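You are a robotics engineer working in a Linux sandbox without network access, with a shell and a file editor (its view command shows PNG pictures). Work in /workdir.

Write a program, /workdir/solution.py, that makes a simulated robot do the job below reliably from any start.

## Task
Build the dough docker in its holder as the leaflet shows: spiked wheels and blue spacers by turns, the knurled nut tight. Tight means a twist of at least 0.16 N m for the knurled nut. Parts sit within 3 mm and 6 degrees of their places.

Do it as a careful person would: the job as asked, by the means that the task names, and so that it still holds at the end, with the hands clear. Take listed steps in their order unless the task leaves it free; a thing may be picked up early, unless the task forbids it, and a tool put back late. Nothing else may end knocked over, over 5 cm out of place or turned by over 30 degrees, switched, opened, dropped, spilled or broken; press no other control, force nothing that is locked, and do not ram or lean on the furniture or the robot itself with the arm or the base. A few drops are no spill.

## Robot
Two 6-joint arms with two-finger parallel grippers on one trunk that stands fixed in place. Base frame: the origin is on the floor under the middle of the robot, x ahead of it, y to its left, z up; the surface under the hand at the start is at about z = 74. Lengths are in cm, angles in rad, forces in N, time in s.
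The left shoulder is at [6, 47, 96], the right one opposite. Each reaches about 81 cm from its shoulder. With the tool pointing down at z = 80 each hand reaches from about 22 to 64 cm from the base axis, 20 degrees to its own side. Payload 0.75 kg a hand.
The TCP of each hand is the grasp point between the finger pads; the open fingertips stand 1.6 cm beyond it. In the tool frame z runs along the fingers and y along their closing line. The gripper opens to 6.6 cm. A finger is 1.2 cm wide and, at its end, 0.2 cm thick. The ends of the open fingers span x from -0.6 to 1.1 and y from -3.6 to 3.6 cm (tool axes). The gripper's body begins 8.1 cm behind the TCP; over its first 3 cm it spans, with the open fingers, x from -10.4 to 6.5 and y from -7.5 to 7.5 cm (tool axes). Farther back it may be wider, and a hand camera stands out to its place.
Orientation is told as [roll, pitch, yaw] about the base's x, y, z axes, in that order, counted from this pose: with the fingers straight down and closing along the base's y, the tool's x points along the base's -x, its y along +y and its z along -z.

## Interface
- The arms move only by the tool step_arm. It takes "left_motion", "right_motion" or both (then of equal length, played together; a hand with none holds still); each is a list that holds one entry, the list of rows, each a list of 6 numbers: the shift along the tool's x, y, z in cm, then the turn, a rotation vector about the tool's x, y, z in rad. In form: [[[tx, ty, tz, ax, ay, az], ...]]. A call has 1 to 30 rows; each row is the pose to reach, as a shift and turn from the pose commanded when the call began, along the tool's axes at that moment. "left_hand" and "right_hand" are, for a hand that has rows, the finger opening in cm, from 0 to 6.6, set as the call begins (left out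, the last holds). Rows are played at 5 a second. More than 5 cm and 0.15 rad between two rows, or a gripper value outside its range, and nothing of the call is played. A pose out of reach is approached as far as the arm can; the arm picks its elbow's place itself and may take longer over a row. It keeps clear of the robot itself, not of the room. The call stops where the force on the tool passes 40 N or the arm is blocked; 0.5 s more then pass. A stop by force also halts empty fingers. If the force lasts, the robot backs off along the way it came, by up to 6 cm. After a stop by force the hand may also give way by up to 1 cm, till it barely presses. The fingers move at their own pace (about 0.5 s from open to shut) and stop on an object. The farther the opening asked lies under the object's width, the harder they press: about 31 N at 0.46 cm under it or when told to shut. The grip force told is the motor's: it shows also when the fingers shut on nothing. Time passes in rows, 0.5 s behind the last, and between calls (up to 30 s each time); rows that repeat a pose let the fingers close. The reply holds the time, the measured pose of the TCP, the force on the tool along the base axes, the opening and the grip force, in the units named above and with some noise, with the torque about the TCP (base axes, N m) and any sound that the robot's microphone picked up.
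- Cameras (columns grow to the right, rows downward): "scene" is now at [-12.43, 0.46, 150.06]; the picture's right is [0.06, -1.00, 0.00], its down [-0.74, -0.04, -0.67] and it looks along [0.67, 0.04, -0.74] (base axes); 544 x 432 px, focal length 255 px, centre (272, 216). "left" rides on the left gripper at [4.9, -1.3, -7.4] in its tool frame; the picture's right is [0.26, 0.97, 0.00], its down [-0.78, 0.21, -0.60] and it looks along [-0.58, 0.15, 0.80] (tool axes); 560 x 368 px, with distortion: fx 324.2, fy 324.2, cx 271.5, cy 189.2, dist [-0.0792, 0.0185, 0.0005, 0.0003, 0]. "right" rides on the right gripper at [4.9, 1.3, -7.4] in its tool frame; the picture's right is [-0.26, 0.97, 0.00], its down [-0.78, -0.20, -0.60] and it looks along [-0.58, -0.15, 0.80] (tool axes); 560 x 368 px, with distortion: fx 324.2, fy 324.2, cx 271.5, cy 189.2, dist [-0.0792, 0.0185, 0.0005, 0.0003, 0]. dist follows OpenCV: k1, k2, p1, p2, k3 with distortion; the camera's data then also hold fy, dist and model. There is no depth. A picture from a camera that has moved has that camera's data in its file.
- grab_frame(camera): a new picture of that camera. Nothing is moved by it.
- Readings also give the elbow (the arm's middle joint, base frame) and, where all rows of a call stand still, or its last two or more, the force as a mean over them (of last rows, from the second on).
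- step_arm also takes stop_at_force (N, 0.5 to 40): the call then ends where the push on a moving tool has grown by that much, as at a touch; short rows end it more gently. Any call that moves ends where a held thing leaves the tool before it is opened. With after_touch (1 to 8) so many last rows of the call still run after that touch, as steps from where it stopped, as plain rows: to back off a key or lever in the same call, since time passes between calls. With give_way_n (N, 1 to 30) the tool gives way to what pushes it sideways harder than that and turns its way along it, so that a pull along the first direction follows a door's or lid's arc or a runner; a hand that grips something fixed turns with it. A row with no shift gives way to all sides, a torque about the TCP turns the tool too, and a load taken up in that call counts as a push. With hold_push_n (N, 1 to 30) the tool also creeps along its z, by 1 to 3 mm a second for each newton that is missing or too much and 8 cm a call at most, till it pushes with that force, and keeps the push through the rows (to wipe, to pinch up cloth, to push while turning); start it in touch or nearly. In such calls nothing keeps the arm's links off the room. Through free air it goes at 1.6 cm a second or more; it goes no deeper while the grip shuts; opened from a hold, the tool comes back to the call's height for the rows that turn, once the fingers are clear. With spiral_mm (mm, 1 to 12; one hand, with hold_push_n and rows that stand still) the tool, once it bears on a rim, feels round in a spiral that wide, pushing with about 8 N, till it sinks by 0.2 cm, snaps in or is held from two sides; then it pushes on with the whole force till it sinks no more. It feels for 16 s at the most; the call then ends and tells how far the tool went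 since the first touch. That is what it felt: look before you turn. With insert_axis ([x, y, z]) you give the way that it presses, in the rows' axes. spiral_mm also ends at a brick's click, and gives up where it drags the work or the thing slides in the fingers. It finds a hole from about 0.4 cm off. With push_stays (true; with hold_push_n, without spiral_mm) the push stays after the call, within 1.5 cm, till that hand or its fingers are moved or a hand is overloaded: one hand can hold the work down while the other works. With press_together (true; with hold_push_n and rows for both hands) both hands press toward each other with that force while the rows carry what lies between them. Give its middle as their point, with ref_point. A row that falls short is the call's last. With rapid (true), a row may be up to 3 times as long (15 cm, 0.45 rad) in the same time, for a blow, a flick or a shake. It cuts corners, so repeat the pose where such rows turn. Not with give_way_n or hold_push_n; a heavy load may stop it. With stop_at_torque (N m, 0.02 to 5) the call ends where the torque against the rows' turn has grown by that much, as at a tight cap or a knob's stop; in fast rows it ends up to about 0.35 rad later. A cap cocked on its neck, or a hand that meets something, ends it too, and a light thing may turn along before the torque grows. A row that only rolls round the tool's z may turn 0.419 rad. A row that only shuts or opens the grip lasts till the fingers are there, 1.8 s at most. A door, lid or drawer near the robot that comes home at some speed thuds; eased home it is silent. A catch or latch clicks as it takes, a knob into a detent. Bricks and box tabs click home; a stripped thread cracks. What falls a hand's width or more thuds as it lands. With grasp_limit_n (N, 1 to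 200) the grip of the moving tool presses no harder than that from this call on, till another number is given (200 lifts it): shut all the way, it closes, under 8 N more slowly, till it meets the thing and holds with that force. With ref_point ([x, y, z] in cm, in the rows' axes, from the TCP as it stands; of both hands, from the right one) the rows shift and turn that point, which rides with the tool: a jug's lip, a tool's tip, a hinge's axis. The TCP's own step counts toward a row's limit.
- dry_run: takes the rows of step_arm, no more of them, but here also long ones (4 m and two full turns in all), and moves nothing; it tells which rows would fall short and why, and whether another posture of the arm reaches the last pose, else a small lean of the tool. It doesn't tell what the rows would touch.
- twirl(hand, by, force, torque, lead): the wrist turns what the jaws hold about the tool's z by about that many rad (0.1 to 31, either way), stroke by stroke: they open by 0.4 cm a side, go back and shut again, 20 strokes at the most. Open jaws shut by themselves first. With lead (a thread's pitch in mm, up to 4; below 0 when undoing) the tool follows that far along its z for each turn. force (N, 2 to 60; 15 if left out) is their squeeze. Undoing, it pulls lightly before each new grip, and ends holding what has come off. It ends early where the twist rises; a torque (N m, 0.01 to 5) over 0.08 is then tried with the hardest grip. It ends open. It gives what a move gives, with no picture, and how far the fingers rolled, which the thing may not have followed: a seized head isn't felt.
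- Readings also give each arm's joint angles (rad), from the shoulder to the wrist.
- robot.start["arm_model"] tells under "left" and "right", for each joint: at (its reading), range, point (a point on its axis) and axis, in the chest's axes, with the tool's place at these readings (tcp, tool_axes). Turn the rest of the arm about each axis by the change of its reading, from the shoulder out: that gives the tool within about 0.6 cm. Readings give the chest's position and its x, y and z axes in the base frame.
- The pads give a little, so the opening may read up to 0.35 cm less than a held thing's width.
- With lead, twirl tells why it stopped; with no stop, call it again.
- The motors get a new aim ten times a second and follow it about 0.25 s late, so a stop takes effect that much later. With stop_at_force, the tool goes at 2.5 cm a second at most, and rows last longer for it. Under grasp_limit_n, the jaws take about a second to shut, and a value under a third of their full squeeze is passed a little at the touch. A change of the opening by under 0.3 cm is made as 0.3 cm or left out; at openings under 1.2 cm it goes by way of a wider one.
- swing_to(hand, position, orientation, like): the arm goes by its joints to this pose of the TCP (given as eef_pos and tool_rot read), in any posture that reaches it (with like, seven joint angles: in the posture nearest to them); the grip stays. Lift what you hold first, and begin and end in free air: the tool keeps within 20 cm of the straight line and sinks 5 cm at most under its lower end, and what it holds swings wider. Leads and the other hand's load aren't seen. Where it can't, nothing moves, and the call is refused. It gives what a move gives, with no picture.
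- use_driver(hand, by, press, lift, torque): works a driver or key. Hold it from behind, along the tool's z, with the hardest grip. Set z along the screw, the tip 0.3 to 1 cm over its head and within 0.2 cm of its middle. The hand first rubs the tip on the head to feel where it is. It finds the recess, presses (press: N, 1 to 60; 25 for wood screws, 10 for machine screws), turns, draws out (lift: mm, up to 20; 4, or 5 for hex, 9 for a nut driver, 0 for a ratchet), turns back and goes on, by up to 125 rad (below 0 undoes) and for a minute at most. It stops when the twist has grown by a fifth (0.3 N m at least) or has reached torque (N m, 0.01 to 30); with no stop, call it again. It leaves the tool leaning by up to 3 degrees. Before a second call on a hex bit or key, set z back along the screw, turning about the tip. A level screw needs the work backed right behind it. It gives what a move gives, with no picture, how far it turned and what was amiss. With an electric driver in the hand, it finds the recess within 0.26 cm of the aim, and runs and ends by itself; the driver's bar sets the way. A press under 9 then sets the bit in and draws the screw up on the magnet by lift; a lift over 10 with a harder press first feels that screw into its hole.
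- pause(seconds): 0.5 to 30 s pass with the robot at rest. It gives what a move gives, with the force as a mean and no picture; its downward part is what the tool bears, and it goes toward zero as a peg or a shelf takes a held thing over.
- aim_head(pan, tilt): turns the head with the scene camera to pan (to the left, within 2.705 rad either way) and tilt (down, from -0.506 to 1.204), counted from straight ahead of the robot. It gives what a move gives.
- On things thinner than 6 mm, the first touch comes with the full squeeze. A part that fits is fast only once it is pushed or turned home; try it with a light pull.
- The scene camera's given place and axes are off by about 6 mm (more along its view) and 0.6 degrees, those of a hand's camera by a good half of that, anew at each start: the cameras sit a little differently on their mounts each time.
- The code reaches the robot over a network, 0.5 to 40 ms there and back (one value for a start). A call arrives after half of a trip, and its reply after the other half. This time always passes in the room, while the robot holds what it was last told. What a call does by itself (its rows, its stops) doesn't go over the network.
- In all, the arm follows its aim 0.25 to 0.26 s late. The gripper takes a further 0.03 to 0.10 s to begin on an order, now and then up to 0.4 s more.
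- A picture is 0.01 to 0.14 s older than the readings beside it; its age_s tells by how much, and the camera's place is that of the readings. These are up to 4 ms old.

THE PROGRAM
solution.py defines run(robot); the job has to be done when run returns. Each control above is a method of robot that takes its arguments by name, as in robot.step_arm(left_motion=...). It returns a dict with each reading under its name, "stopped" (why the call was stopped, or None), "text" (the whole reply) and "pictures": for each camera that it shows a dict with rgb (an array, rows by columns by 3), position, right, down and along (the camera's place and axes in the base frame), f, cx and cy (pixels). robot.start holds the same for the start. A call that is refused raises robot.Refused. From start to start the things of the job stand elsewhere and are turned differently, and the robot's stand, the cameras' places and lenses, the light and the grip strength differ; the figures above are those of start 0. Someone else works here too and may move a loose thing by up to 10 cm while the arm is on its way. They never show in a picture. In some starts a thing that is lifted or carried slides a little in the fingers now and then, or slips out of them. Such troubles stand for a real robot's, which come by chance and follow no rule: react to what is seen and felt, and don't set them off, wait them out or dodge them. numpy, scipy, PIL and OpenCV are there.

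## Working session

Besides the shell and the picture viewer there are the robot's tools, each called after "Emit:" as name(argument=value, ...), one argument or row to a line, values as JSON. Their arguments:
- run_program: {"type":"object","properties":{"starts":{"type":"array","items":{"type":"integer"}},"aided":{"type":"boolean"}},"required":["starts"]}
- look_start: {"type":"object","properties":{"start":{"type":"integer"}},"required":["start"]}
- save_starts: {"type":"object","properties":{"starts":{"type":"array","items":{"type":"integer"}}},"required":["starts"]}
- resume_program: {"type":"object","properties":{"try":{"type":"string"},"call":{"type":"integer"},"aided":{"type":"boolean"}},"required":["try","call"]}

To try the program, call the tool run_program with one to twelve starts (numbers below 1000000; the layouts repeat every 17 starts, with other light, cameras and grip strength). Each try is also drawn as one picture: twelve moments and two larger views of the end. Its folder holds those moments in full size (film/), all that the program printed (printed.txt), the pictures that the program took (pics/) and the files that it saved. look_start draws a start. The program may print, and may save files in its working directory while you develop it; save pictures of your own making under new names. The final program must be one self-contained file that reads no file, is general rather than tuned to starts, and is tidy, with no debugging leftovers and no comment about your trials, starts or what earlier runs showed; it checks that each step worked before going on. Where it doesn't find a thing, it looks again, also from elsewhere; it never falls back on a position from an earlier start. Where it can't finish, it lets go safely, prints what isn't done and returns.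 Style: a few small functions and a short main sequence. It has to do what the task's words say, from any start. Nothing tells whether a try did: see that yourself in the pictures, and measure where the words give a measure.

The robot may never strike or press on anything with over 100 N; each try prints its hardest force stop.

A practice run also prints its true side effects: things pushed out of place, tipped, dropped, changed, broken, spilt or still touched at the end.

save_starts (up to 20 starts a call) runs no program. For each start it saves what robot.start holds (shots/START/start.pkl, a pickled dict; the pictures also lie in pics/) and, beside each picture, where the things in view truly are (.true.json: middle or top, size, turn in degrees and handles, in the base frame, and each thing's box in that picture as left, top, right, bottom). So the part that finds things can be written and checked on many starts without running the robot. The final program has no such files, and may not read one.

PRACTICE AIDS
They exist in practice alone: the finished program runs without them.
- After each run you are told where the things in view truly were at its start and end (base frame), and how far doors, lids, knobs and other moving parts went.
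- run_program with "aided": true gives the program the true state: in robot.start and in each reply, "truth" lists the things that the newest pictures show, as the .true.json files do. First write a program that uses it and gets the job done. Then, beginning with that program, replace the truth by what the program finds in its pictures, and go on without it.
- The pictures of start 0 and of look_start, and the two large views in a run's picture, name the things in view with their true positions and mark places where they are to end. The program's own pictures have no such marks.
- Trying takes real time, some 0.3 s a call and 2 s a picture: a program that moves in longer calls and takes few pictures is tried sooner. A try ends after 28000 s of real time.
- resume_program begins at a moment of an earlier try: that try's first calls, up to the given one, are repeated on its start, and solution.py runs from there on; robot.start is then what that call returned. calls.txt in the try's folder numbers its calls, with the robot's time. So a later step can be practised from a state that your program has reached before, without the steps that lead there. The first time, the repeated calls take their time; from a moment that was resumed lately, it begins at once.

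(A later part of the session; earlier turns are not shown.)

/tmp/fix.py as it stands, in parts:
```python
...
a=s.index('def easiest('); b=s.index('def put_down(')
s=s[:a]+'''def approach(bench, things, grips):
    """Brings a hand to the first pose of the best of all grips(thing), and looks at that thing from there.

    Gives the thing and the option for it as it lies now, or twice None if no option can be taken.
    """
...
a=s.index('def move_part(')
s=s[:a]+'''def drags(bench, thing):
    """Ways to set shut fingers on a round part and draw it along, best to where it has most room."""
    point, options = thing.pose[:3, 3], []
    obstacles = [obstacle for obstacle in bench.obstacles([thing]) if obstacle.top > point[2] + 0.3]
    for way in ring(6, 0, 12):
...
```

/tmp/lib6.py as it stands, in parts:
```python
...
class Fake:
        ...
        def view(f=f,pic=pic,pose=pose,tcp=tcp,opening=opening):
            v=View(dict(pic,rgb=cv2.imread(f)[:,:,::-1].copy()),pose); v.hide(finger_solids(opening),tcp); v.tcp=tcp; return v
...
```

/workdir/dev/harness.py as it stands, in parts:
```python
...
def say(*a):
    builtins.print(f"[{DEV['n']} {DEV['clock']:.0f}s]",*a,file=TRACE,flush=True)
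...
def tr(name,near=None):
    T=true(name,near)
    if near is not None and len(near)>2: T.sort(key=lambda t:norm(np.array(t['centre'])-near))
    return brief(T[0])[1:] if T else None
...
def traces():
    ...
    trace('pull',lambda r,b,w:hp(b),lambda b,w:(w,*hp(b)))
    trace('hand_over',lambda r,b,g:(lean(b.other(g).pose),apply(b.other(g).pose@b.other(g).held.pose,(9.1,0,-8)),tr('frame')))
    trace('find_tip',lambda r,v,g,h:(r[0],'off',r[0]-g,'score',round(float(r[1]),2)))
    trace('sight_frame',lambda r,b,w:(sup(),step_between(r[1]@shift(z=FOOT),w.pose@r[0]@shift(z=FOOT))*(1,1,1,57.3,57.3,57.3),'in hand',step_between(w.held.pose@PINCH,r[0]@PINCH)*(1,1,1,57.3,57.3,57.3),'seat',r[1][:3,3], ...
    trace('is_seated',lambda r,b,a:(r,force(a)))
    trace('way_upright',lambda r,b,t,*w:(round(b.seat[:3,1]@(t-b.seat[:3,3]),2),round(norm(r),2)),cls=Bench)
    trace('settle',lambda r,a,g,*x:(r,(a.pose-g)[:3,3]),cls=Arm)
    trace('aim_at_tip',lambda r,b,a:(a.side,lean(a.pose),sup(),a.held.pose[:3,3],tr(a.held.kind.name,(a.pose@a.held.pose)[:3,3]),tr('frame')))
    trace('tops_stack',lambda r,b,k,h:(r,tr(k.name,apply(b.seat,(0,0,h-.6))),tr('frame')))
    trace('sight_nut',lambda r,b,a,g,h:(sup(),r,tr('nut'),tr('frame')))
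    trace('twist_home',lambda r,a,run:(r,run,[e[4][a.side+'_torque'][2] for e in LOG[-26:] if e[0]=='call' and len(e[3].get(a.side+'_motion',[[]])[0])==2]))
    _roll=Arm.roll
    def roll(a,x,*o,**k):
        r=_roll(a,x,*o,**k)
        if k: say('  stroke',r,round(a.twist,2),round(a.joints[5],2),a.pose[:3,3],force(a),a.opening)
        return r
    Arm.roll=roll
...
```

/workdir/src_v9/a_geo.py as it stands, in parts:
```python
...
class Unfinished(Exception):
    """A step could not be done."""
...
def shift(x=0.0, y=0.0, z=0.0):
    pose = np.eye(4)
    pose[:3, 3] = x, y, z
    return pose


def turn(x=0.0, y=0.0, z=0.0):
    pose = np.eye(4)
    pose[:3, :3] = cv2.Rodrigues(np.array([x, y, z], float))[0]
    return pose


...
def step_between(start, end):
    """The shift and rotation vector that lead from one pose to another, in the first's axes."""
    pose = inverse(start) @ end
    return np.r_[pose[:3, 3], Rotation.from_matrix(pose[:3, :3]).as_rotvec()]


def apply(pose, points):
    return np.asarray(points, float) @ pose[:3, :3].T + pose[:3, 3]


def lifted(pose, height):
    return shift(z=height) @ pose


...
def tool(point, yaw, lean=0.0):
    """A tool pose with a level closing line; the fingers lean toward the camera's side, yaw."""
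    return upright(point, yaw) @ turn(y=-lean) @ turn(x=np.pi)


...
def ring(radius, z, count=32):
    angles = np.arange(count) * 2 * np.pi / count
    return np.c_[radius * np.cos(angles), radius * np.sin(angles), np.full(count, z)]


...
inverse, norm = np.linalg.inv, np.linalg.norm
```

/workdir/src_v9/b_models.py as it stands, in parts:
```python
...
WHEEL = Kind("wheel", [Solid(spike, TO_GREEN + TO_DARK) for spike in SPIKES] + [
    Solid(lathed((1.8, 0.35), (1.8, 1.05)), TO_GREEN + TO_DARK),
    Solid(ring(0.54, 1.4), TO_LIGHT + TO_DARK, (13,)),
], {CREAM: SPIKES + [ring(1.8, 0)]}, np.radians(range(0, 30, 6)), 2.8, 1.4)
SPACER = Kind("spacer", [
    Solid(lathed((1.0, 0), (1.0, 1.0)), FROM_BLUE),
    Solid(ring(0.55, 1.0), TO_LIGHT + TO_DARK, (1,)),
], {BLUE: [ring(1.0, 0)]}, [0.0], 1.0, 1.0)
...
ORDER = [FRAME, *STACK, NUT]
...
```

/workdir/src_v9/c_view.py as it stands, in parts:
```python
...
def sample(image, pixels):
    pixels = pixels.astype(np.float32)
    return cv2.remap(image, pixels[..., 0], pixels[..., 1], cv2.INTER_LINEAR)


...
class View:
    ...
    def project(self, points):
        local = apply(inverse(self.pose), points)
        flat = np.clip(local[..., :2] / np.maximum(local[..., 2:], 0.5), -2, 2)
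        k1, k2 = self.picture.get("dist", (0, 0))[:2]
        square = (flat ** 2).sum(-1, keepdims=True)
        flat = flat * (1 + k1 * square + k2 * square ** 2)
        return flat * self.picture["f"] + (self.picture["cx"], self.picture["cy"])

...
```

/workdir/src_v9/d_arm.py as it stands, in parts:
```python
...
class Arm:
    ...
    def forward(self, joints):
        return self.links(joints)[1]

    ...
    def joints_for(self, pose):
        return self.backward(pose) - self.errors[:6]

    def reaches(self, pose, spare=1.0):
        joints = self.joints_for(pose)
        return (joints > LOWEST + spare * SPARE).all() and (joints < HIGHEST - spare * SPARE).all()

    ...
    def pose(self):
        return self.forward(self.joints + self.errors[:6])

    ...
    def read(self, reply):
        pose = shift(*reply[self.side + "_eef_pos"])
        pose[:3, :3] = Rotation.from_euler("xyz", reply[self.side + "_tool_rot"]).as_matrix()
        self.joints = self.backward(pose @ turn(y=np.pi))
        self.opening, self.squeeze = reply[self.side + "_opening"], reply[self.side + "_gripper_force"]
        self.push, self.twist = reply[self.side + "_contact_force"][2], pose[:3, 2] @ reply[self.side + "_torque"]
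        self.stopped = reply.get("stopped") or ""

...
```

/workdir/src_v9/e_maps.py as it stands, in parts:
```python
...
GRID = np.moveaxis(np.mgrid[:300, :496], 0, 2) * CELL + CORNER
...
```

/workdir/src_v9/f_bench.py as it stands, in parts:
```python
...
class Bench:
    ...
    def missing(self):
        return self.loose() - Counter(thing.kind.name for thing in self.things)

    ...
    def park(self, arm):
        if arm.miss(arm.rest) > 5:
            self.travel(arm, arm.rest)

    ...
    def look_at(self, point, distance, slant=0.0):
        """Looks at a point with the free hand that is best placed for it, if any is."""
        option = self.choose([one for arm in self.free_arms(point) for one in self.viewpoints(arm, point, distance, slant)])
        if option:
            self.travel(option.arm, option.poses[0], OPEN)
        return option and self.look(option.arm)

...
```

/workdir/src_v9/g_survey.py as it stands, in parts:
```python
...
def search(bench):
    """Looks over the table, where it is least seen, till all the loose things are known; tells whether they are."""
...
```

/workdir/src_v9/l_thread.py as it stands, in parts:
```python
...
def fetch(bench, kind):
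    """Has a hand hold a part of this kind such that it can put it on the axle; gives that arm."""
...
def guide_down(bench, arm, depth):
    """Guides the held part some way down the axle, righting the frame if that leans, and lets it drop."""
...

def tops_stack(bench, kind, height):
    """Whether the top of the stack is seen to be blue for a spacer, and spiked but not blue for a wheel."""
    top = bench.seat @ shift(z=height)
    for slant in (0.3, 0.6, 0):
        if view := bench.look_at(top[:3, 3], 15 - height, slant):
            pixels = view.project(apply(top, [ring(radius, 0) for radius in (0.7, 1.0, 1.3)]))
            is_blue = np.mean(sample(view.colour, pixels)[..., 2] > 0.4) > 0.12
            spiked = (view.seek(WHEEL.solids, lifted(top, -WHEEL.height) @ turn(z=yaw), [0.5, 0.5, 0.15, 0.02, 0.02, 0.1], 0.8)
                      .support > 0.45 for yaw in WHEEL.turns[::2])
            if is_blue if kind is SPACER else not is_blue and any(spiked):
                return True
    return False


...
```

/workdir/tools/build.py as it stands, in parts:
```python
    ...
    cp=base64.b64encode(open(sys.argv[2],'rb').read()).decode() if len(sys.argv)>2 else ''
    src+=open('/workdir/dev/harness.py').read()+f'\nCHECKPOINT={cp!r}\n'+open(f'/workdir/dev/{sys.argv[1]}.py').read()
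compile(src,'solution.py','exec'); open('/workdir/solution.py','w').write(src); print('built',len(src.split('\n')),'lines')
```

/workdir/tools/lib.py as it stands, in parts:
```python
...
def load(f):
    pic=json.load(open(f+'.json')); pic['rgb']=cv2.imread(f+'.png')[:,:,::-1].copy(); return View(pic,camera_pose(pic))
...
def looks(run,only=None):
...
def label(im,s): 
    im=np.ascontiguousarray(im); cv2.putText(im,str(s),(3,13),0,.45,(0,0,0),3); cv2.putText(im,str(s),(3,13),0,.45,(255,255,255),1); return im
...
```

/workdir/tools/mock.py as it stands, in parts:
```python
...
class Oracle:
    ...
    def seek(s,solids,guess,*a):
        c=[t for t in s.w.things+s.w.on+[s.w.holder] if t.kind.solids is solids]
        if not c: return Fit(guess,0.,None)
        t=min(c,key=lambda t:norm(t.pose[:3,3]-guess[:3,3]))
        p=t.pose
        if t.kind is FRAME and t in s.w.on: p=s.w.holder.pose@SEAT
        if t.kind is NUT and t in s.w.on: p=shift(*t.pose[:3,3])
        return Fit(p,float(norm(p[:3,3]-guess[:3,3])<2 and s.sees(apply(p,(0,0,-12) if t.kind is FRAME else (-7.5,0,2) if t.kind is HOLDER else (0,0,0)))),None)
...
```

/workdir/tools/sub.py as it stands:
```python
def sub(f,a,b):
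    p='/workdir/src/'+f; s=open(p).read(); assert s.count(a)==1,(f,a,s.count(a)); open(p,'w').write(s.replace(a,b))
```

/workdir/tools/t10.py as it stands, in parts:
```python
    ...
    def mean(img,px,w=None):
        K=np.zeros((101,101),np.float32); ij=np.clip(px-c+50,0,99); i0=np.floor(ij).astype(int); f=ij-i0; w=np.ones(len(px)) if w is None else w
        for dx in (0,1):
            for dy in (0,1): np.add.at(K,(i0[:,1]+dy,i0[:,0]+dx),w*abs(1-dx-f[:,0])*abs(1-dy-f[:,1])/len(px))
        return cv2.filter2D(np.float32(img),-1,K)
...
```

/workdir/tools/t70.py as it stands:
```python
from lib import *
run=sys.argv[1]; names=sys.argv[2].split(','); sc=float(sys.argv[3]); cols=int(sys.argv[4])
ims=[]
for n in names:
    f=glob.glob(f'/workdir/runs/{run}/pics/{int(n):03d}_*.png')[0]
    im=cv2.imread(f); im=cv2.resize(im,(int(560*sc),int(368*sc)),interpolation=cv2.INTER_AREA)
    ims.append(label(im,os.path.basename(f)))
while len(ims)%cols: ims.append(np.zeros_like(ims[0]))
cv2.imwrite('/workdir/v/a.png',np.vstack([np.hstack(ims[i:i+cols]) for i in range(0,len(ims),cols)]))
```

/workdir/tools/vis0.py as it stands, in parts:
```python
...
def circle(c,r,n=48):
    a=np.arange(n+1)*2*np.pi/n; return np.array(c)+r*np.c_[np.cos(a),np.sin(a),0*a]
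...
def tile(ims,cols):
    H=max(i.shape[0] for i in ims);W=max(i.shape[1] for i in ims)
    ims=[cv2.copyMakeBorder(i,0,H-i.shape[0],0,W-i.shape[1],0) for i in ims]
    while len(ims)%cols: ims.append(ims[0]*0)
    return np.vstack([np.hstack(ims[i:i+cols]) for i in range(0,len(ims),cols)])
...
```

```bash
cd /workdir; cat > /tmp/e.py <<'E'
exec(open('/workdir/tools/sub.py').read())
s=open('/workdir/src/l_thread.py').read()
old=s[s.index('def tops_stack'):]
new='''def tops_stack(bench, kind):
    """Whether the next part is seen on the stack: a spacer by its blue, a wheel by its spikes and by hiding that blue."""
    foot = bench.seat @ shift(z=bench.stack_top)
    blue = apply(lifted(foot, SPACER.height * (kind is SPACER)), [ring(radius, 0) for radius in (0.7, 1.0, 1.3, 1.6)])
    for slant in (0.3, 0.6, 0):
        if view := bench.look_at(foot[:3, 3], 15 - bench.stack_top, slant):
            if np.mean(sample(view.colour, view.project(blue))[..., 2] > np.median(view.colour[..., 2]) + 0.2) > 0.05:
                return kind is SPACER
            if kind is WHEEL and any(view.seek(WHEEL.solids, foot @ turn(z=yaw), [0.5, 0.5, 0.15, 0.02, 0.02, 0.1], 0.8)
                                     .support > 0.45 for yaw in WHEEL.turns[::2]):
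                return True
    return False


def thread_part(bench):
    """Puts the next part on the axle, unless one has fallen onto it, and sees that it lies on top."""
    kind = ORDER[len(bench.built)]
    if not (bench.missing()[kind.name] and tops_stack(bench, kind)):
        guide_down(bench, fetch(bench, kind), min(5, -bench.stack_top - 0.5))
        if not tops_stack(bench, kind) and search(bench):
            raise Unfinished(f"the {kind.name} is not on the axle")
    bench.built.append(kind)
'''
sub('l_thread.py',old,new)
h=open('/workdir/dev/harness.py').read()
h=h.replace("lambda r,b,k,h:(r,tr(k.name,apply(b.seat,(0,0,h-.6))),tr('frame'))","lambda r,b,k:(r,tr(k.name,apply(b.seat,(0,0,b.stack_top+.6))),tr('frame'))")
open('/workdir/dev/harness.py','w').write(h)
E
python3 /tmp/e.py; grep -n "tops_stack" tools/mock.py dev/*.py; python3 tools/build.py all; cat tools/build.py
```

```text
tools/mock.py:125:def tops_stack(b,k,h):
dev/harness.py:108:    trace('tops_stack',lambda r,b,k:(r,tr(k.name,apply(b.seat,(0,0,b.stack_top+.6))),tr('frame')))
built 1925 lines
import sys,glob,base64
src=''.join(open(f).read() for f in sorted(glob.glob('/workdir/src/[a-y]_*.py')))
if len(sys.argv)>1:
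    cp=base64.b64encode(open(sys.argv[2],'rb').read()).decode() if len(sys.argv)>2 else ''
    src+=open('/workdir/dev/harness.py').read()+f'\nCHECKPOINT={cp!r}\n'+open(f'/workdir/dev/{sys.argv[1]}.py').read()
compile(src,'solution.py','exec'); open('/workdir/solution.py','w').write(src); print('built',len(src.split('\n')),'lines')
```

Emit:
run_program(
  starts=[1000,1004,1005],
  aided=true,
)

```text
start 1000: the program ran to its end; ended at 806 s after 540 calls; force stops 0; side effects: none; picture: runs/054_start1000/film.png
truly, at the start (base frame, cm): docker holder middle [43.4, -9.5, 79.4], turned 105.0 degrees; docker frame middle [30.7, -39.1, 75.3], turned -125.0 degrees; spiked wheel middle [28.5, 13.3, 74.7], turned -71.0 degrees; spiked wheel middle [31.5, 31.4, 74.7], turned -19.0 degrees; spiked wheel middle [37.5, 11.7, 74.7], turned 12.0 degrees; wheel spacer middle [31.2, -17.4, 74.5], turned -65.0 degrees; spiked wheel middle [44.9, 32.2, 74.7], turned 98.0 degrees; wheel spacer middle [32.1, -12.7, 74.5], turned 19.0 degrees; spiked wheel middle [50.8, 16.7, 74.7], turned 148.0 degrees; knurled nut middle [24.8, -16.9, 74.7], turned 100.0 degrees; leaflet middle [70.0, -5.1, 87.3], turned -93.0 degrees
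truly, at the end (base frame, cm): docker holder middle [37.2, 12.3, 79.4], turned 100.0 degrees; docker frame middle [37.0, 13.8, 83.2], turned 100.0 degrees; spiked wheel middle [38.6, 5.0, 86.4], turned -89.0 degrees; spiked wheel middle [38.6, 5.0, 88.8], turned 46.0 degrees; spiked wheel middle [38.6, 5.0, 81.7], turned 47.0 degrees; spiked wheel middle [38.6, 4.9, 84.0], turned 107.0 degrees; spiked wheel middle [38.6, 4.9, 79.3], turned 136.0 degrees; knurled nut middle [38.6, 4.9, 90.5], turned 118.0 degrees
setbacks 1

start 1004: the program ran to its end; ended at 1209 s after 782 calls; force stops 0; side effects: none; picture: runs/054_start1004/film.png
truly, at the start (base frame, cm): docker holder middle [38.9, -4.6, 79.4], turned 100.0 degrees; docker frame middle [34.9, -36.1, 75.3], turned -81.0 degrees; spiked wheel middle [22.4, 12.4, 74.7], turned -29.0 degrees; spiked wheel middle [22.5, 23.7, 74.7], turned 83.0 degrees; spiked wheel middle [35.1, 15.6, 74.7], turned 93.0 degrees; spiked wheel middle [44.0, 35.1, 74.7], turned 46.0 degrees; spiked wheel middle [44.9, 17.5, 74.7], turned 101.0 degrees; knurled nut middle [24.8, -20.4, 74.7], turned -111.0 degrees; leaflet middle [68.6, 8.0, 87.3], turned -97.0 degrees
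truly, at the end (base frame, cm): docker holder middle [41.4, 10.0, 79.4], turned 69.0 degrees; docker frame middle [42.0, 11.4, 83.2], turned 69.0 degrees; spiked wheel middle [38.8, 3.0, 88.8], turned -15.0 degrees; spiked wheel middle [38.8, 3.0, 86.4], turned 135.0 degrees; spiked wheel middle [38.8, 3.0, 81.7], turned -17.0 degrees; spiked wheel middle [38.9, 3.0, 84.0], turned -46.0 degrees; spiked wheel middle [38.8, 3.0, 79.3], turned 44.0 degrees; knurled nut middle [38.8, 3.0, 90.5], turned 83.0 degrees
setbacks 5

start 1005: the program ran to its end; ended at 690 s after 477 calls; force stops 0; side effects: none; picture: runs/054_start1005/film.png
truly, at the start (base frame, cm): docker holder middle [38.0, 1.0, 79.4], turned -90.0 degrees; docker frame middle [38.9, -25.7, 75.3], turned -72.0 degrees; spiked wheel middle [22.1, 18.2, 74.7], turned -170.0 degrees; wheel spacer middle [28.5, 18.0, 74.5], turned -95.0 degrees; spiked wheel middle [22.9, 39.4, 74.7], turned 151.0 degrees; wheel spacer middle [26.4, 10.2, 74.5], turned -72.0 degrees; spiked wheel middle [35.4, 20.7, 74.7], turned 63.0 degrees; wheel spacer middle [24.6, -0.4, 74.5], turned 15.0 degrees; spiked wheel middle [53.1, 35.1, 74.7], turned -101.0 degrees; wheel spacer middle [23.5, 4.6, 74.5], turned -17.0 degrees; spiked wheel middle [48.3, 15.5, 74.7], turned -60.0 degrees; leaflet middle [66.0, 4.4, 87.3], turned -98.0 degrees
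truly, at the end (base frame, cm): docker holder middle [38.0, 1.0, 79.4], turned -90.0 degrees; docker frame middle [38.0, -0.4, 83.2], turned -90.0 degrees; spiked wheel middle [38.0, 8.5, 86.4], turned -106.0 degrees; spiked wheel middle [38.0, 8.6, 88.8], turned -148.0 degrees; spiked wheel middle [38.0, 8.6, 81.7], turned 75.0 degrees; spiked wheel middle [38.0, 8.6, 84.0], turned -119.0 degrees; spiked wheel middle [38.0, 8.6, 79.3], turned -61.0 degrees; knurled nut middle [38.0, 8.6, 90.5], turned -39.0 degrees
setbacks 3
```

```bash
cd /workdir; for s in 1000 1004 1005; do echo == $s; grep -B3 -A6 SETBACK runs/054_start$s/trace.txt | cut -c1-230; done
```

```text
== 1000
[118 221s]   calibrate right [37.9  11.63] 98.4 true ([37.2, 12.3, 79.4], 100.0, 0)
[118 221s]   pull [37.9  11.63] 98.4 true ([37.2, 12.3, 79.4], 100.0, 0)
[118 221s] == mark bring_holder
[120 228s] SETBACK the frame is not where it was @ attempt>set_frame>pick>approach>measure
[122 231s]   locate_holder [37.87 11.49] 98.5 true ([37.2, 12.3, 79.4], 100.0, 0)
[124 237s]   learn_from_holder True {4: 1.0}
[124 237s]   calibrate left [37.48 11.84] 98.6 true ([37.2, 12.3, 79.4], 100.0, 0)
[124 237s]   search True {'spacer': 4, 'wheel': 5, 'frame': 1, 'nut': 1}
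[124 237s] == mark bring_holder
[127 244s]   measure right lean 0.49 frame 0 {8: 0.69, 2: 0.2} [ 30.25 -38.27  73.84] moved 0.0 true ([30.7, -39.1, 75.3], -125.0, 88)
== 1004
[44 91s]   put_down [32.86 28.07]
[44 91s]   plan_pull [-4. 14.  0.] []
[44 91s] pull [-2.  7.  0.] [38.78 -4.41] 100.7 true ([38.9, -4.6, 79.4], 100.0, 0)
[47 100s] SETBACK the holder is not where it was @ attempt>set_frame>bring_holder>pull
[49 103s]   locate_holder [43.95 -4.8 ] 94.5 true ([44.2, -5.1, 79.4], 94.0, 0)
[51 109s]   learn_from_holder True {4: 0.98}
[51 109s]   calibrate right [44.04 -4.83] 94.3 true ([44.2, -5.1, 79.4], 94.0, 0)
[51 109s]   search True {'wheel': 5, 'spacer': 4, 'nut': 1, 'frame': 1}
[51 109s]   plan_pull [-6. 16.  0.] [('wheel', array([44.56, 17.66]))]
[54 121s]   measure left lean -0.3 wheel 0 {14: 0.99, 2: 0, 8: 0.27} [44.62 17.69 73.99] moved 0.1 true ([44.9, 17.5, 74.7], 101.0, 0)
--
[386 614s]   land [-0.04  0.04 -0.06] [-0.7, -0.9, -1.6] [(1.37, 0.7), (0.47, 1.7), (0.06, 1.4), (-0.01, 10.1)]
[387 615s]   shut_on 5.6 5.4 17.9
[389 620s]   !! step_arm stopped in row 8 (left hand): the held thing left the tool; the commanded pose is now the measured one []
[390 621s] SETBACK something slipped out of the left hand @ attempt>thread_part>guide_down>slip_on>aim_at_tip>sight_tip>travel>follow>play
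[392 624s]   locate_holder [41.18 10.15] 69.8 true ([41.4, 10.0, 79.4], 69.0, 0)
[394 629s]   learn_from_holder True {13: 0.86}
[394 629s]   calibrate left [41.1  10.36] 69.8 true ([41.4, 10.0, 79.4], 69.0, 0)
[394 629s]   search True {'nut': 1, 'wheel': 2, 'spacer': 1}
[396 633s]   measure left lean 0.21 wheel 0 {14: 0.96, 2: 0} [34.22 14.4  74.04] moved 0.0 true ([34.6, 14.2, 74.7], 127.0, 0)
[403 640s]   land [-0.07  0.02 -0.06] [0.5, -1.9, -1.6] [(0.42, 0.7), (0.18, 1.4), (-0.03, 6.3), (-0.04, 12.7)]
--
[492 763s]   land [ 0.   -0.06 -0.04] [-0.1, 0.9, 1.4] [(0.36, 0.8), (0.06, 0.7), (0.0, 6.4), (-0.02, 14.9)]
[493 764s]   shut_on 5.6 5.4 18.5
[497 770s]   !! step_arm stopped in row 5 (left hand): the held thing left the tool; the commanded pose is now the measured one []
[498 772s] SETBACK something slipped out of the left hand @ attempt>thread_part>guide_down>slip_on>aim_at_tip>sight_tip>slide>follow>play
[500 776s]   locate_holder [41.15 10.22] 69.8 true ([41.4, 10.0, 79.4], 69.0, 0)
[502 781s]   learn_from_holder True {13: 1.0}
[502 781s]   calibrate left [41.17 10.39] 69.9 true ([41.4, 10.0, 79.4], 69.0, 0)
[562 884s]   search True {'nut': 1, 'wheel': 1}
[564 887s]   measure left lean 0.65 wheel 0 {14: 0.94} [19.37 31.36 73.96] moved 0.1 true ([19.7, 31.2, 74.7], -135.0, 0)
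[570 893s]   land [-0.08 -0.04 -0.03] [1.3, -1.0, 2.6] [(1.28, 1.1), (0.26, 0.4), (0.01, 2.1), (-0.01, 13.6)]
[571 894s]   shut_on 5.6 5.37 16.1
[576 904s]   find_tip [38.47  3.08 91.24] off [-0.12 -0.27  0.04] score 0.48
[576 904s] SETBACK the wheel is not to be seen in the hand @ attempt>thread_part>guide_down>slip_on>aim_at_tip
[577 911s]   !! step_arm stopped in row 26 (left hand): the held thing left the tool; the commanded pose is now the measured one []
[578 913s] SETBACK something slipped out of the left hand @ attempt>recover>locate_holder>head_view>park>travel>follow>play
[579 913s]   locate_holder [41.16 10.26] 69.8 true ([41.4, 10.0, 79.4], 69.0, 0)
[581 916s]   learn_from_holder True {13: 0.93}
[581 916s]   calibrate left [41.25 10.18] 69.9 true ([41.4, 10.0, 79.4], 69.0, 0)
[581 916s]   search True {'nut': 1, 'wheel': 1}
[583 919s]   measure left lean 0.44 wheel 0 {14: 0.94} [33.66 50.28 73.98] moved 0.3 true ([34.0, 50.1, 74.7], -178.0, 180)
[589 926s]   land [ 0.1  -0.07 -0.05] [2.9, -1.8, 2.6] [(1.41, 0.4), (0.37, 1.0), (0.01, 2.8), (-0.02, 10.7)]
== 1005
[28 64s]   search True {'wheel': 5, 'spacer': 4, 'nut': 1, 'frame': 1}
[28 64s] == mark find the things
[28 64s] == mark bring_holder
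[31 70s] SETBACK the frame is not where it was @ attempt>set_frame>pick>approach>measure
[33 76s]   locate_holder [38.9   1.05] -89.7 true ([38.0, 1.0, 79.4], -90.0, 0)
[35 82s]   learn_from_holder True {4: 0.97}
[35 82s]   calibrate left [38.84  1.1 ] -89.7 true ([38.0, 1.0, 79.4], -90.0, 0)
[35 82s]   search True {'wheel': 5, 'spacer': 4, 'frame': 1, 'nut': 1}
[35 82s] == mark bring_holder
[38 91s]   measure right lean 0.0 frame 0 {8: 0.85, 2: 0.54, 14: 0.12} [ 38.44 -25.34  74.1 ] moved 0.0 true ([38.9, -25.7, 75.3], -72.0, 88)
--
[344 464s]   land [0.08 0.05 0.13] [1.9, -6.0, 0.1] [(1.39, 1.3), (0.35, 1.0), (0.03, 4.3), (0.02, 6.8)]
[345 466s]   shut_on 2.7 2.55 25.4
[350 472s]   find_tip [38.97  8.69 91.29] off [0.17 0.08 0.09] score 0.35
[350 472s] SETBACK the nut is not to be seen in the hand @ attempt>fit_nut>seat>seat_nut>slip_on>aim_at_tip
[352 475s]   locate_holder [38.84  1.12] -89.8 true ([38.0, 1.0, 79.4], -90.0, 0)
[354 481s]   learn_from_holder True {13: 0.91}
[354 481s]   calibrate right [38.83  1.08] -89.6 true ([38.0, 1.0, 79.4], -90.0, 0)
[354 481s]   search True {}
[359 491s]   find_tip [38.99  8.67 91.28] off [0.22 0.1  0.08] score 0.32
[359 491s] SETBACK the nut is not to be seen in the hand @ attempt>fit_nut>seat>seat_nut>slip_on>aim_at_tip
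[361 494s]   locate_holder [38.82  1.08] -89.7 true ([38.0, 1.0, 79.4], -90.0, 0)
[363 500s]   learn_from_holder True {13: 0.92}
[363 500s]   calibrate right [38.85  1.12] -89.5 true ([38.0, 1.0, 79.4], -90.0, 0)
[368 514s]   land [ 0.04 -0.12  0.33] [2.9, -0.8, -0.4] [(24.02, -0.4), (4.69, 0.3), (0.02, 2.3), (0.0, 13.6)]
[370 517s]   put_down [36.19 42.66]
[370 517s]   search True {'nut': 1}
```

```bash
cd /workdir/tools; cat > t75.py <<'E'
from lib import *
ims=[]
for n in ('324_left','327_left','333_left','362_right'):
    v=load('/workdir/runs/053_start1005/pics/'+n)
    im=(255*(v.picture['rgb'][:,:,::-1]/255.)**0.5).astype(np.uint8)
    print(n,v.pose[:3,3],v.pose[:3,2])
    b=(v.colour[...,2]-np.median(v.colour[...,2])>0.3).astype(np.uint8)
    k,lab,st,ce=cv2.connectedComponentsWithStats(b)
    G=np.dstack([GRID,np.full(GRID.shape[:2],74.5)]); px=v.project(G)
    for s,c in zip(st[1:],ce[1:]):
        i=np.unravel_index(norm(px-c,axis=2).argmin(),px.shape[:2]); print('  blue',s[4],c,GRID[i])
    ims.append(im)
cv2.imwrite('/workdir/v/a.png',cv2.resize(np.vstack([np.hstack(ims[:2]),np.hstack(ims[2:])]),None,fx=1.4,fy=1.4))
E
python3 t75.py; python3 t70.py 053_start1004 437,439,443,447,451,453 1 3; cp ../v/a.png ../v/b.png; python3 t75.py >/dev/null
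```

```text
324_left [ 38.92  14.38 106.1 ] [-0.19 -0.13 -0.97]
327_left [27.02 10.77 85.96] [-0.81 -0.2  -0.56]
  blue 1374 [229.34 128.33] [14.75 10.25]
333_left [ 39.12   0.88 107.07] [-0.27  0.14 -0.95]
  blue 124 [368.09 281.16] [13.5 10. ]
362_right [ 35.14  -3.77 103.79] [-0.25  0.11 -0.96]
  blue 101 [216.03 311.63] [14.75  8.  ]
```

View /workdir/v/a.png

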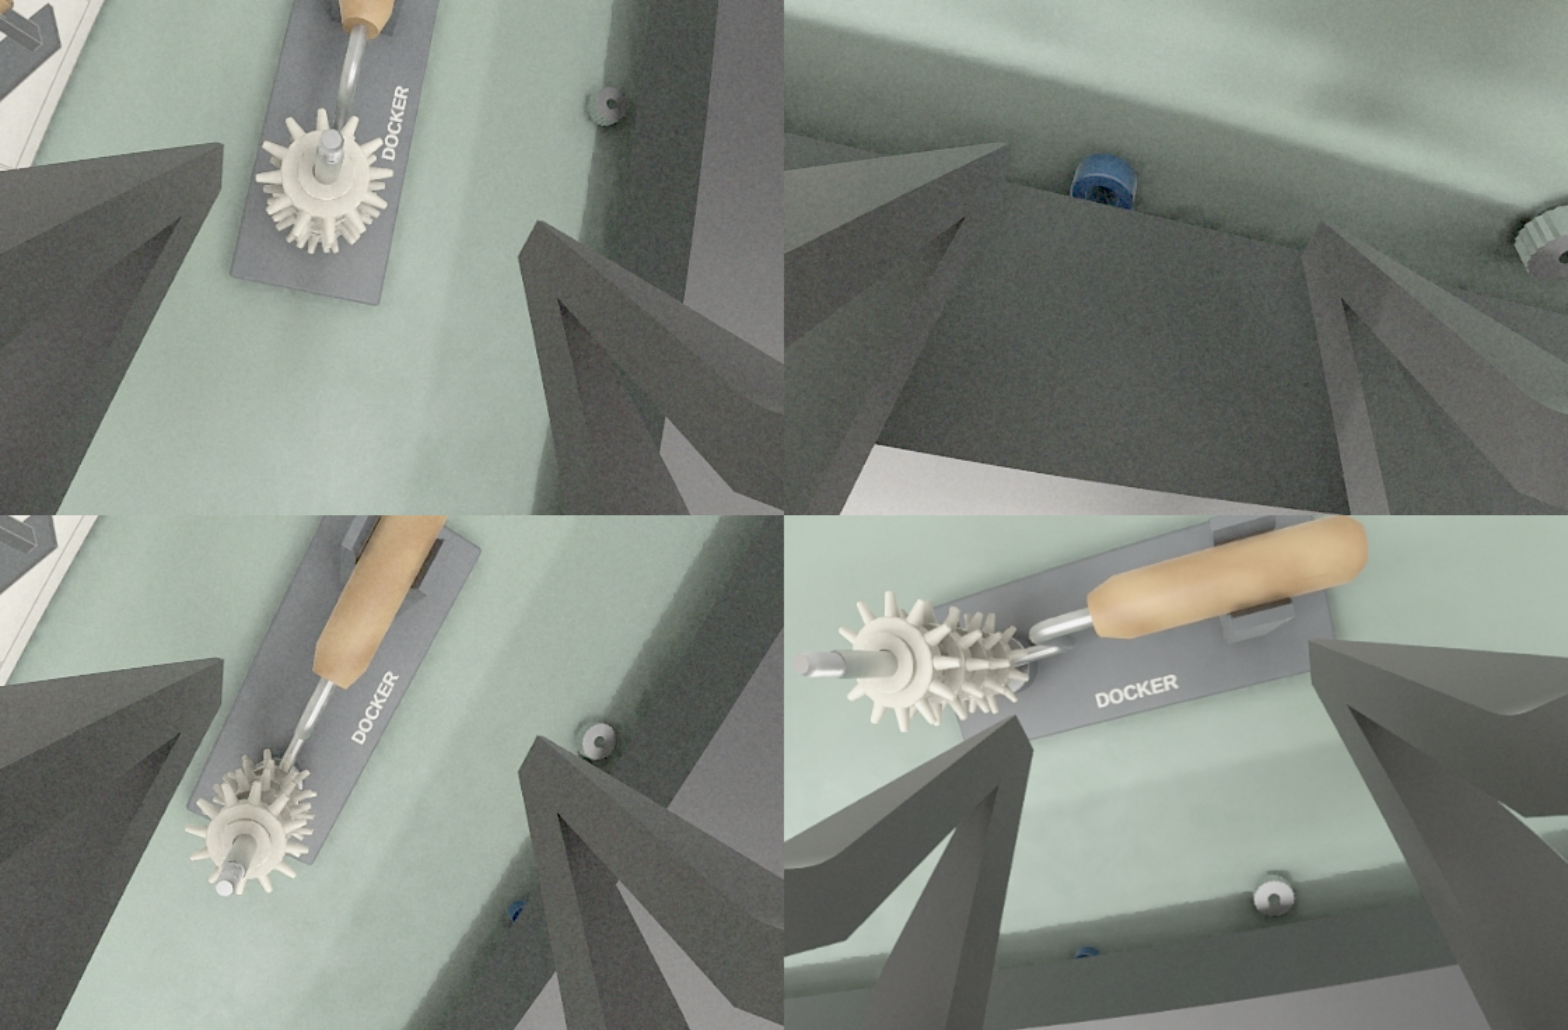

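View /workdir/v/b.png

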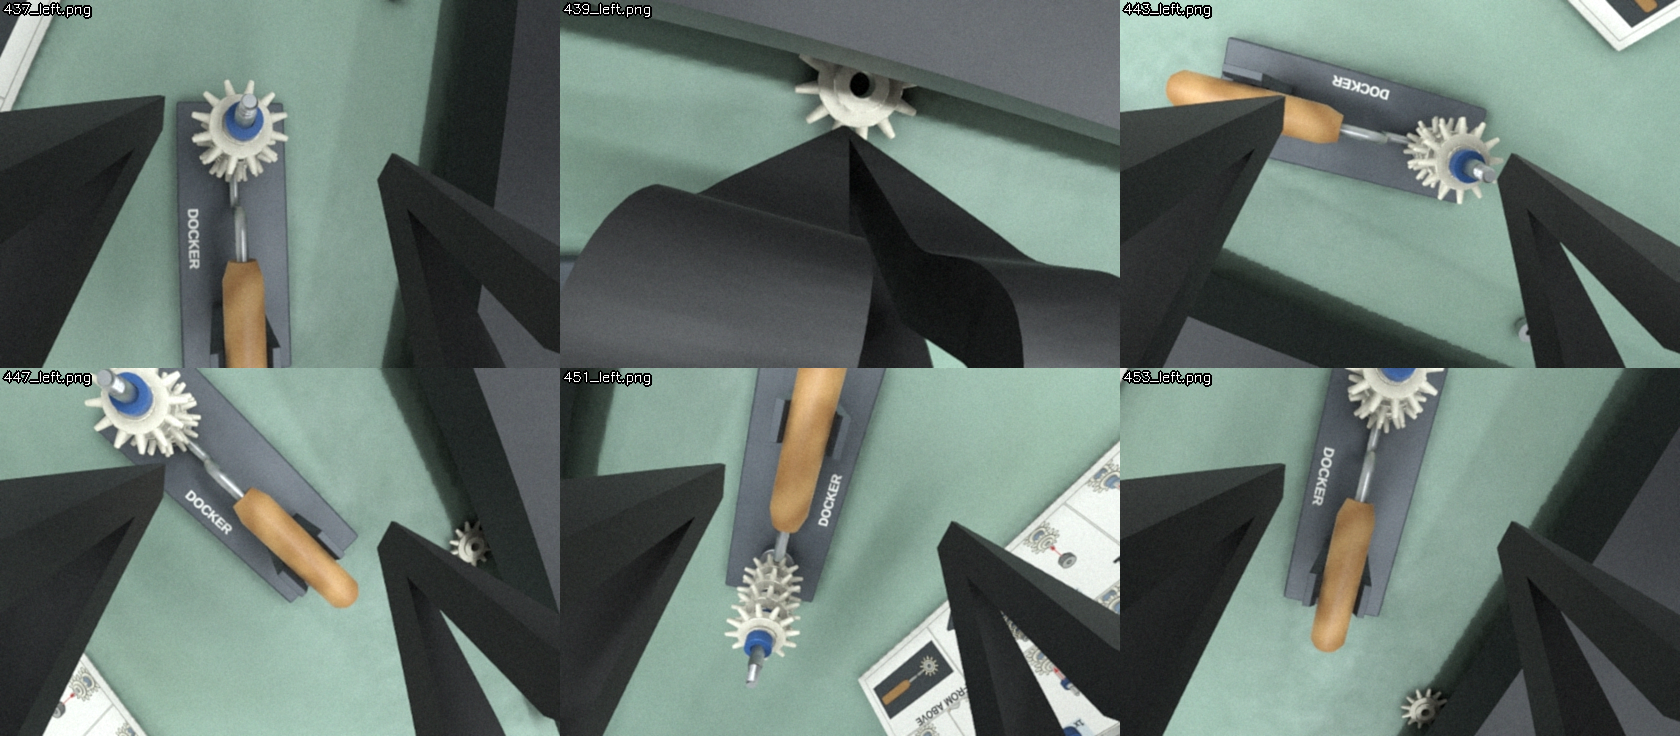

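```bash
cd /workdir; cat dev/drag.py; cat tools/t64.py; ls runs/054_start1005/cp_*; cat > dev/edge.py <<'E'
def experiment(b):
    for a in b.arms: b.park(a)
    a=b.left
    for dist,slant in ((22,0.3),(20,0.6),(18,0.9),(16,1.1)):
        v=b.look_at(np.array([17.,4,75.5]),dist,slant); say('view',v.pose[:3,3],v.pose[:3,2])
    for name,rot in (('cam low',tool((0,0,0),0,-0.9)),('cam high',tool((0,0,0),np.pi,0.65)),('down',tool((0,0,0),0,0)),('side',turn(y=0.85)@tool((0,0,0),np.pi/2,0))):
        for x in (19,18,17.5,17,16.5,16,15):
            goal=shift(x,26,74.9)@rot@shift(-0.3,0,-1.65)
            if not a.reaches(goal): say(name,x,'not in reach'); continue
            goal=a.forward(a.joints_for(goal))
            r=b.robot.dry_run(left_motion=[[step_between(a.aim,goal).tolist()]])
            say(name,x,r['text'][:260].replace('\n',' | '))
E
python3 tools/build.py edge runs/054_start1005/cp_28.bin
```

```text
def experiment(b):
    attempt(b,survey); mark(b,'survey',step=1)
    if not b.choose([o for o in holder_grips(b,np.array([-6.,0,0])) if o.cost<20],[b.holder]):
        bring_holder(b,b.left); return
    rng=np.random.default_rng(1); _drags=drags
    for kind in (WHEEL,SPACER,NUT,WHEEL,SPACER,NUT):
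        lean_=rng.choice([0,.3,-.3,.6,-.6,-.75,-.9]); ang=rng.uniform(0,6.3)
        globals()['drags']=lambda b,t:[o._replace(cost=o.cost*.1+5*abs(lean(o.poses[1])-lean_)) for o in _drags(b,t)]
        things=b.lying(kind); t=things[rng.integers(len(things))]; before=tr(kind.name,t.pose[:2,3]); p=t.pose[:2,3].copy()
        try: drag_out(b,[t])
        except Unfinished as e: say('FAILED',e); continue
        a=min(b.arms,key=lambda a:a.opening); tip=apply(a.pose,(0.3,0,6))
        say('DRAG',kind.name,'lean',lean(a.pose),'from',before,'hand',tip[:2]-p,'to',tr(kind.name,tip[:2]),'known',min(b.lying(kind),key=lambda t:norm(t.pose[:2,3]-tip[:2])).pose[:2,3],len(b.things))
exec(open('/workdir/tools/lib.py').read())
run='051_start137'; ns=[367,371,376,379,391,393,400,412]
V=looks(run,ns); ims=[]
for n,v in V.items():
    im=v.picture['rgb'][:,:,::-1].astype(np.float32); im=np.uint8(np.clip(255*(im/120)**0.7,0,255)).copy()
    for x,z,c in ((17.0,76,(0,0,255)),(17.0,78,(0,255,0)),(17.0,80,(255,0,0)),(17.0,84,(0,255,255))):
        P=np.c_[np.full(60,x),np.linspace(-40,40,60),np.full(60,z)]
        ok=apply(inverse(v.pose),P)[:,2]>3
        for p in v.project(P[ok]): cv2.circle(im,tuple(map(int,p)),1,c,-1)
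    ims.append(label(im[::-1,::-1],f'{n} {v.pose[:3,3]}'))
cv2.imwrite('/workdir/v/a.png',tile(ims,2))
runs/054_start1005/cp_108.bin
runs/054_start1005/cp_135.bin
runs/054_start1005/cp_162.bin
runs/054_start1005/cp_190.bin
runs/054_start1005/cp_219.bin
runs/054_start1005/cp_244.bin
runs/054_start1005/cp_28.bin
runs/054_start1005/cp_282.bin
runs/054_start1005/cp_307.bin
runs/054_start1005/cp_335.bin
runs/054_start1005/cp_35.bin
runs/054_start1005/cp_393.bin
runs/054_start1005/cp_476.bin
runs/054_start1005/cp_64.bin
runs/054_start1005/cp_82.bin
built 1936 lines
```

Emit:
resume_program(
  try="054_start1005",
  call=28,
  aided=true,
)

```text
start 1005: the program ran to its end; ended at 74 s after 37 calls; force stops 0; side effects: none; picture: runs/055_start1005/film.png
truly, at the start (base frame, cm): docker holder middle [38.0, 1.0, 79.4], turned -90.0 degrees; docker frame middle [38.9, -25.7, 75.3], turned -72.0 degrees; spiked wheel middle [22.1, 18.2, 74.7], turned -170.0 degrees; wheel spacer middle [28.5, 18.0, 74.5], turned -95.0 degrees; spiked wheel middle [22.9, 39.4, 74.7], turned 151.0 degrees; wheel spacer middle [26.4, 10.2, 74.5], turned -72.0 degrees; spiked wheel middle [35.4, 20.7, 74.7], turned 63.0 degrees; wheel spacer middle [24.6, -0.4, 74.5], turned 15.0 degrees; spiked wheel middle [53.1, 35.1, 74.7], turned -101.0 degrees; wheel spacer middle [23.5, 4.6, 74.5], turned -17.0 degrees; spiked wheel middle [48.3, 15.5, 74.7], turned -60.0 degrees; leaflet middle [66.0, 4.4, 87.3], turned -98.0 degrees
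truly, at the end (base frame, cm): docker holder middle [38.0, 1.0, 79.4], turned -90.0 degrees; docker frame middle [38.9, -25.7, 75.3], turned -72.0 degrees; spiked wheel middle [22.1, 18.2, 74.7], turned -170.0 degrees; wheel spacer middle [28.5, 18.0, 74.5], turned -95.0 degrees; spiked wheel middle [22.9, 39.4, 74.7], turned 151.0 degrees; spiked wheel middle [35.4, 20.7, 74.7], turned 63.0 degrees; wheel spacer middle [24.6, -0.4, 74.5], turned 15.0 degrees; wheel spacer middle [23.5, 4.6, 74.5], turned -17.0 degrees; knurled nut middle [18.8, -4.6, 74.7], turned -10.0 degrees; leaflet middle [66.0, 4.4, 87.3], turned -98.0 degrees
setbacks 0
```

```bash
cd /workdir; cat runs/055_start1005/trace.txt | cut -c1-330; cat > tools/t76.py <<'E'
from lib import *
V=looks('055_start1005'); ims=[]
for n,v in V.items():
    im=v.picture['rgb'][:,:,::-1].astype(np.float32); im=np.uint8(np.clip(255*(im/160)**0.7,0,255)).copy()
    im=cv2.resize(im,None,fx=1.4,fy=1.4)
    for x,z,c in ((17.0,76,(0,0,255)),(17.0,78,(0,255,0)),(17.0,82,(255,0,0)),(17.0,84,(0,255,255))):
        P=np.c_[np.full(60,x),np.linspace(-40,40,60),np.full(60,z)]
        ok=apply(inverse(v.pose),P)[:,2]>3
        for p in v.project(P[ok]): cv2.circle(im,tuple(map(int,p*1.4)),1,c,-1)
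    for t in v.truth:
        if t['centre'][2]<75: cv2.drawMarker(im,tuple(map(int,v.project(np.array(t['centre']))*1.4)),(255,0,255),0,10)
    ims.append(label(im[::-1,::-1],f'{n} {v.pose[:3,3]}'))
cv2.imwrite('/workdir/v/a.png',tile(ims,2))
E
cd tools; python3 t76.py
```

```text
[31 70s] view [23.13  7.72 95.6 ] [-0.33 -0.37 -0.87]
[33 71s] view [27.25  9.33 91.26] [-0.54 -0.5  -0.67]
[35 73s] view [28.73 10.57 86.26] [-0.68 -0.56 -0.47]
[37 74s] view [28.47  7.17 84.98] [-0.8  -0.37 -0.47]
[38 74s] cam low 19 every row is in reach
[39 74s] cam low 18 left hand would fall short: row 1 (row 1: the arm would meet the robot's body; short by 4.9 cm and 0.122 rad; another posture of the arm reaches the last pose)
[40 74s] cam low 17.5 left hand would fall short: row 1 (row 1: the arm would meet the robot's body; short by 8.2 cm and 0.175 rad; no clear posture reaches the last pose from here)
[41 74s] cam low 17 left hand would fall short: row 1 (row 1: the arm would meet the robot's body; short by 10.5 cm and 0.227 rad; no clear posture reaches the last pose from here)
[42 74s] cam low 16.5 left hand would fall short: row 1 (row 1: the arm would meet the robot's body; short by 12.6 cm and 0.279 rad; no clear posture reaches the last pose from here)
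[43 74s] cam low 16 left hand would fall short: row 1 (row 1: the arm would meet the robot's body; short by 14.0 cm and 0.314 rad; no clear posture reaches the last pose from here)
[44 74s] cam low 15 left hand would fall short: row 1 (row 1: the arm would meet the robot's body; short by 15.7 cm and 0.332 rad; no clear posture reaches the last pose from here)
[45 74s] cam high 19 left hand would fall short: row 1 (row 1: the arm would meet the robot's body; short by 18.0 cm and 2.356 rad; another posture of the arm reaches the last pose)
[46 74s] cam high 18 left hand would fall short: row 1 (row 1: the arm would meet the robot's body; short by 18.5 cm and 2.443 rad; no clear posture reaches the last pose from here; it does with the tool turned by [0.157, -0.175, -0.122] rad about the base axes)
[47 74s] cam high 17.5 left hand would fall short: row 1 (row 1: the arm would meet the robot's body; short by 18.8 cm and 2.461 rad; no clear posture reaches the last pose from here)
[48 74s] cam high 17 left hand would fall short: row 1 (row 1: the arm would meet the robot's body; short by 19.1 cm and 2.496 rad; no clear posture reaches the last pose from here)
[49 74s] cam high 16.5 left hand would fall short: row 1 (row 1: the arm would meet the robot's body; short by 19.4 cm and 2.513 rad; no clear posture reaches the last pose from here)
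[50 74s] cam high 16 left hand would fall short: row 1 (row 1: the arm would meet the robot's body; short by 19.6 cm and 2.531 rad; no clear posture reaches the last pose from here)
[51 74s] cam high 15 left hand would fall short: row 1 (row 1: the arm would meet the robot's body; short by 20.0 cm and 2.566 rad; no clear posture reaches the last pose from here)
[52 74s] down 19 left hand would fall short: row 1 (row 1: the arm would meet the robot's body; short by 11.5 cm and 0.262 rad; no clear posture reaches the last pose from here)
[53 74s] down 18 left hand would fall short: row 1 (row 1: the arm would meet the robot's body; short by 14.1 cm and 0.314 rad; no clear posture reaches the last pose from here)
[54 74s] down 17.5 left hand would fall short: row 1 (row 1: the arm would meet the robot's body; short by 15.1 cm and 0.332 rad; no clear posture reaches the last pose from here)
[55 74s] down 17 left hand would fall short: row 1 (row 1: the arm would meet the robot's body; short by 15.8 cm and 0.349 rad; no clear posture reaches the last pose from here)
[56 74s] down 16.5 left hand would fall short: row 1 (row 1: the arm would meet the robot's body; short by 16.5 cm and 0.367 rad; no clear posture reaches the last pose from here)
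[57 74s] down 16 left hand would fall short: row 1 (row 1: the arm would meet the robot's body; short by 17.1 cm and 0.367 rad; no clear posture reaches the last pose from here)
[58 74s] down 15 left hand would fall short: row 1 (row 1: the arm would meet the robot's body; short by 18.3 cm and 0.419 rad; no clear posture reaches the last pose from here)
[59 74s] side 19 left hand would fall short: row 1 (row 1: the arm would meet the robot's body; short by 13.6 cm and 0.89 rad; no clear posture reaches the last pose from here; it does with the tool turned by [-0.035, 0.524, 0.0] rad about the base axes)
[60 74s] side 18 left hand would fall short: row 1 (row 1: the arm would meet the robot's body; short by 15.5 cm and 1.012 rad; no clear posture reaches the last pose from here)
[61 74s] side 17.5 left hand would fall short: row 1 (row 1: the arm would meet the robot's body; short by 16.1 cm and 1.047 rad; no clear posture reaches the last pose from here)
[62 74s] side 17 left hand would fall short: row 1 (row 1: the arm would meet the robot's body; short by 16.7 cm and 1.082 rad; no clear posture reaches the last pose from here)
[63 74s] side 16.5 left hand would fall short: row 1 (row 1: the arm would meet the robot's body; short by 17.2 cm and 1.1 rad; no clear posture reaches the last pose from here)
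[64 74s] side 16 left hand would fall short: row 1 (row 1: the arm would meet the robot's body; short by 17.6 cm and 1.134 rad; no clear posture reaches the last pose from here)
[65 74s] side 15 left hand would fall short: row 1 (row 1: the arm would meet the robot's body; short by 18.4 cm and 1.187 rad; no clear posture reaches the last pose from here)
[65 74s] end; real 25 cpu 1
```

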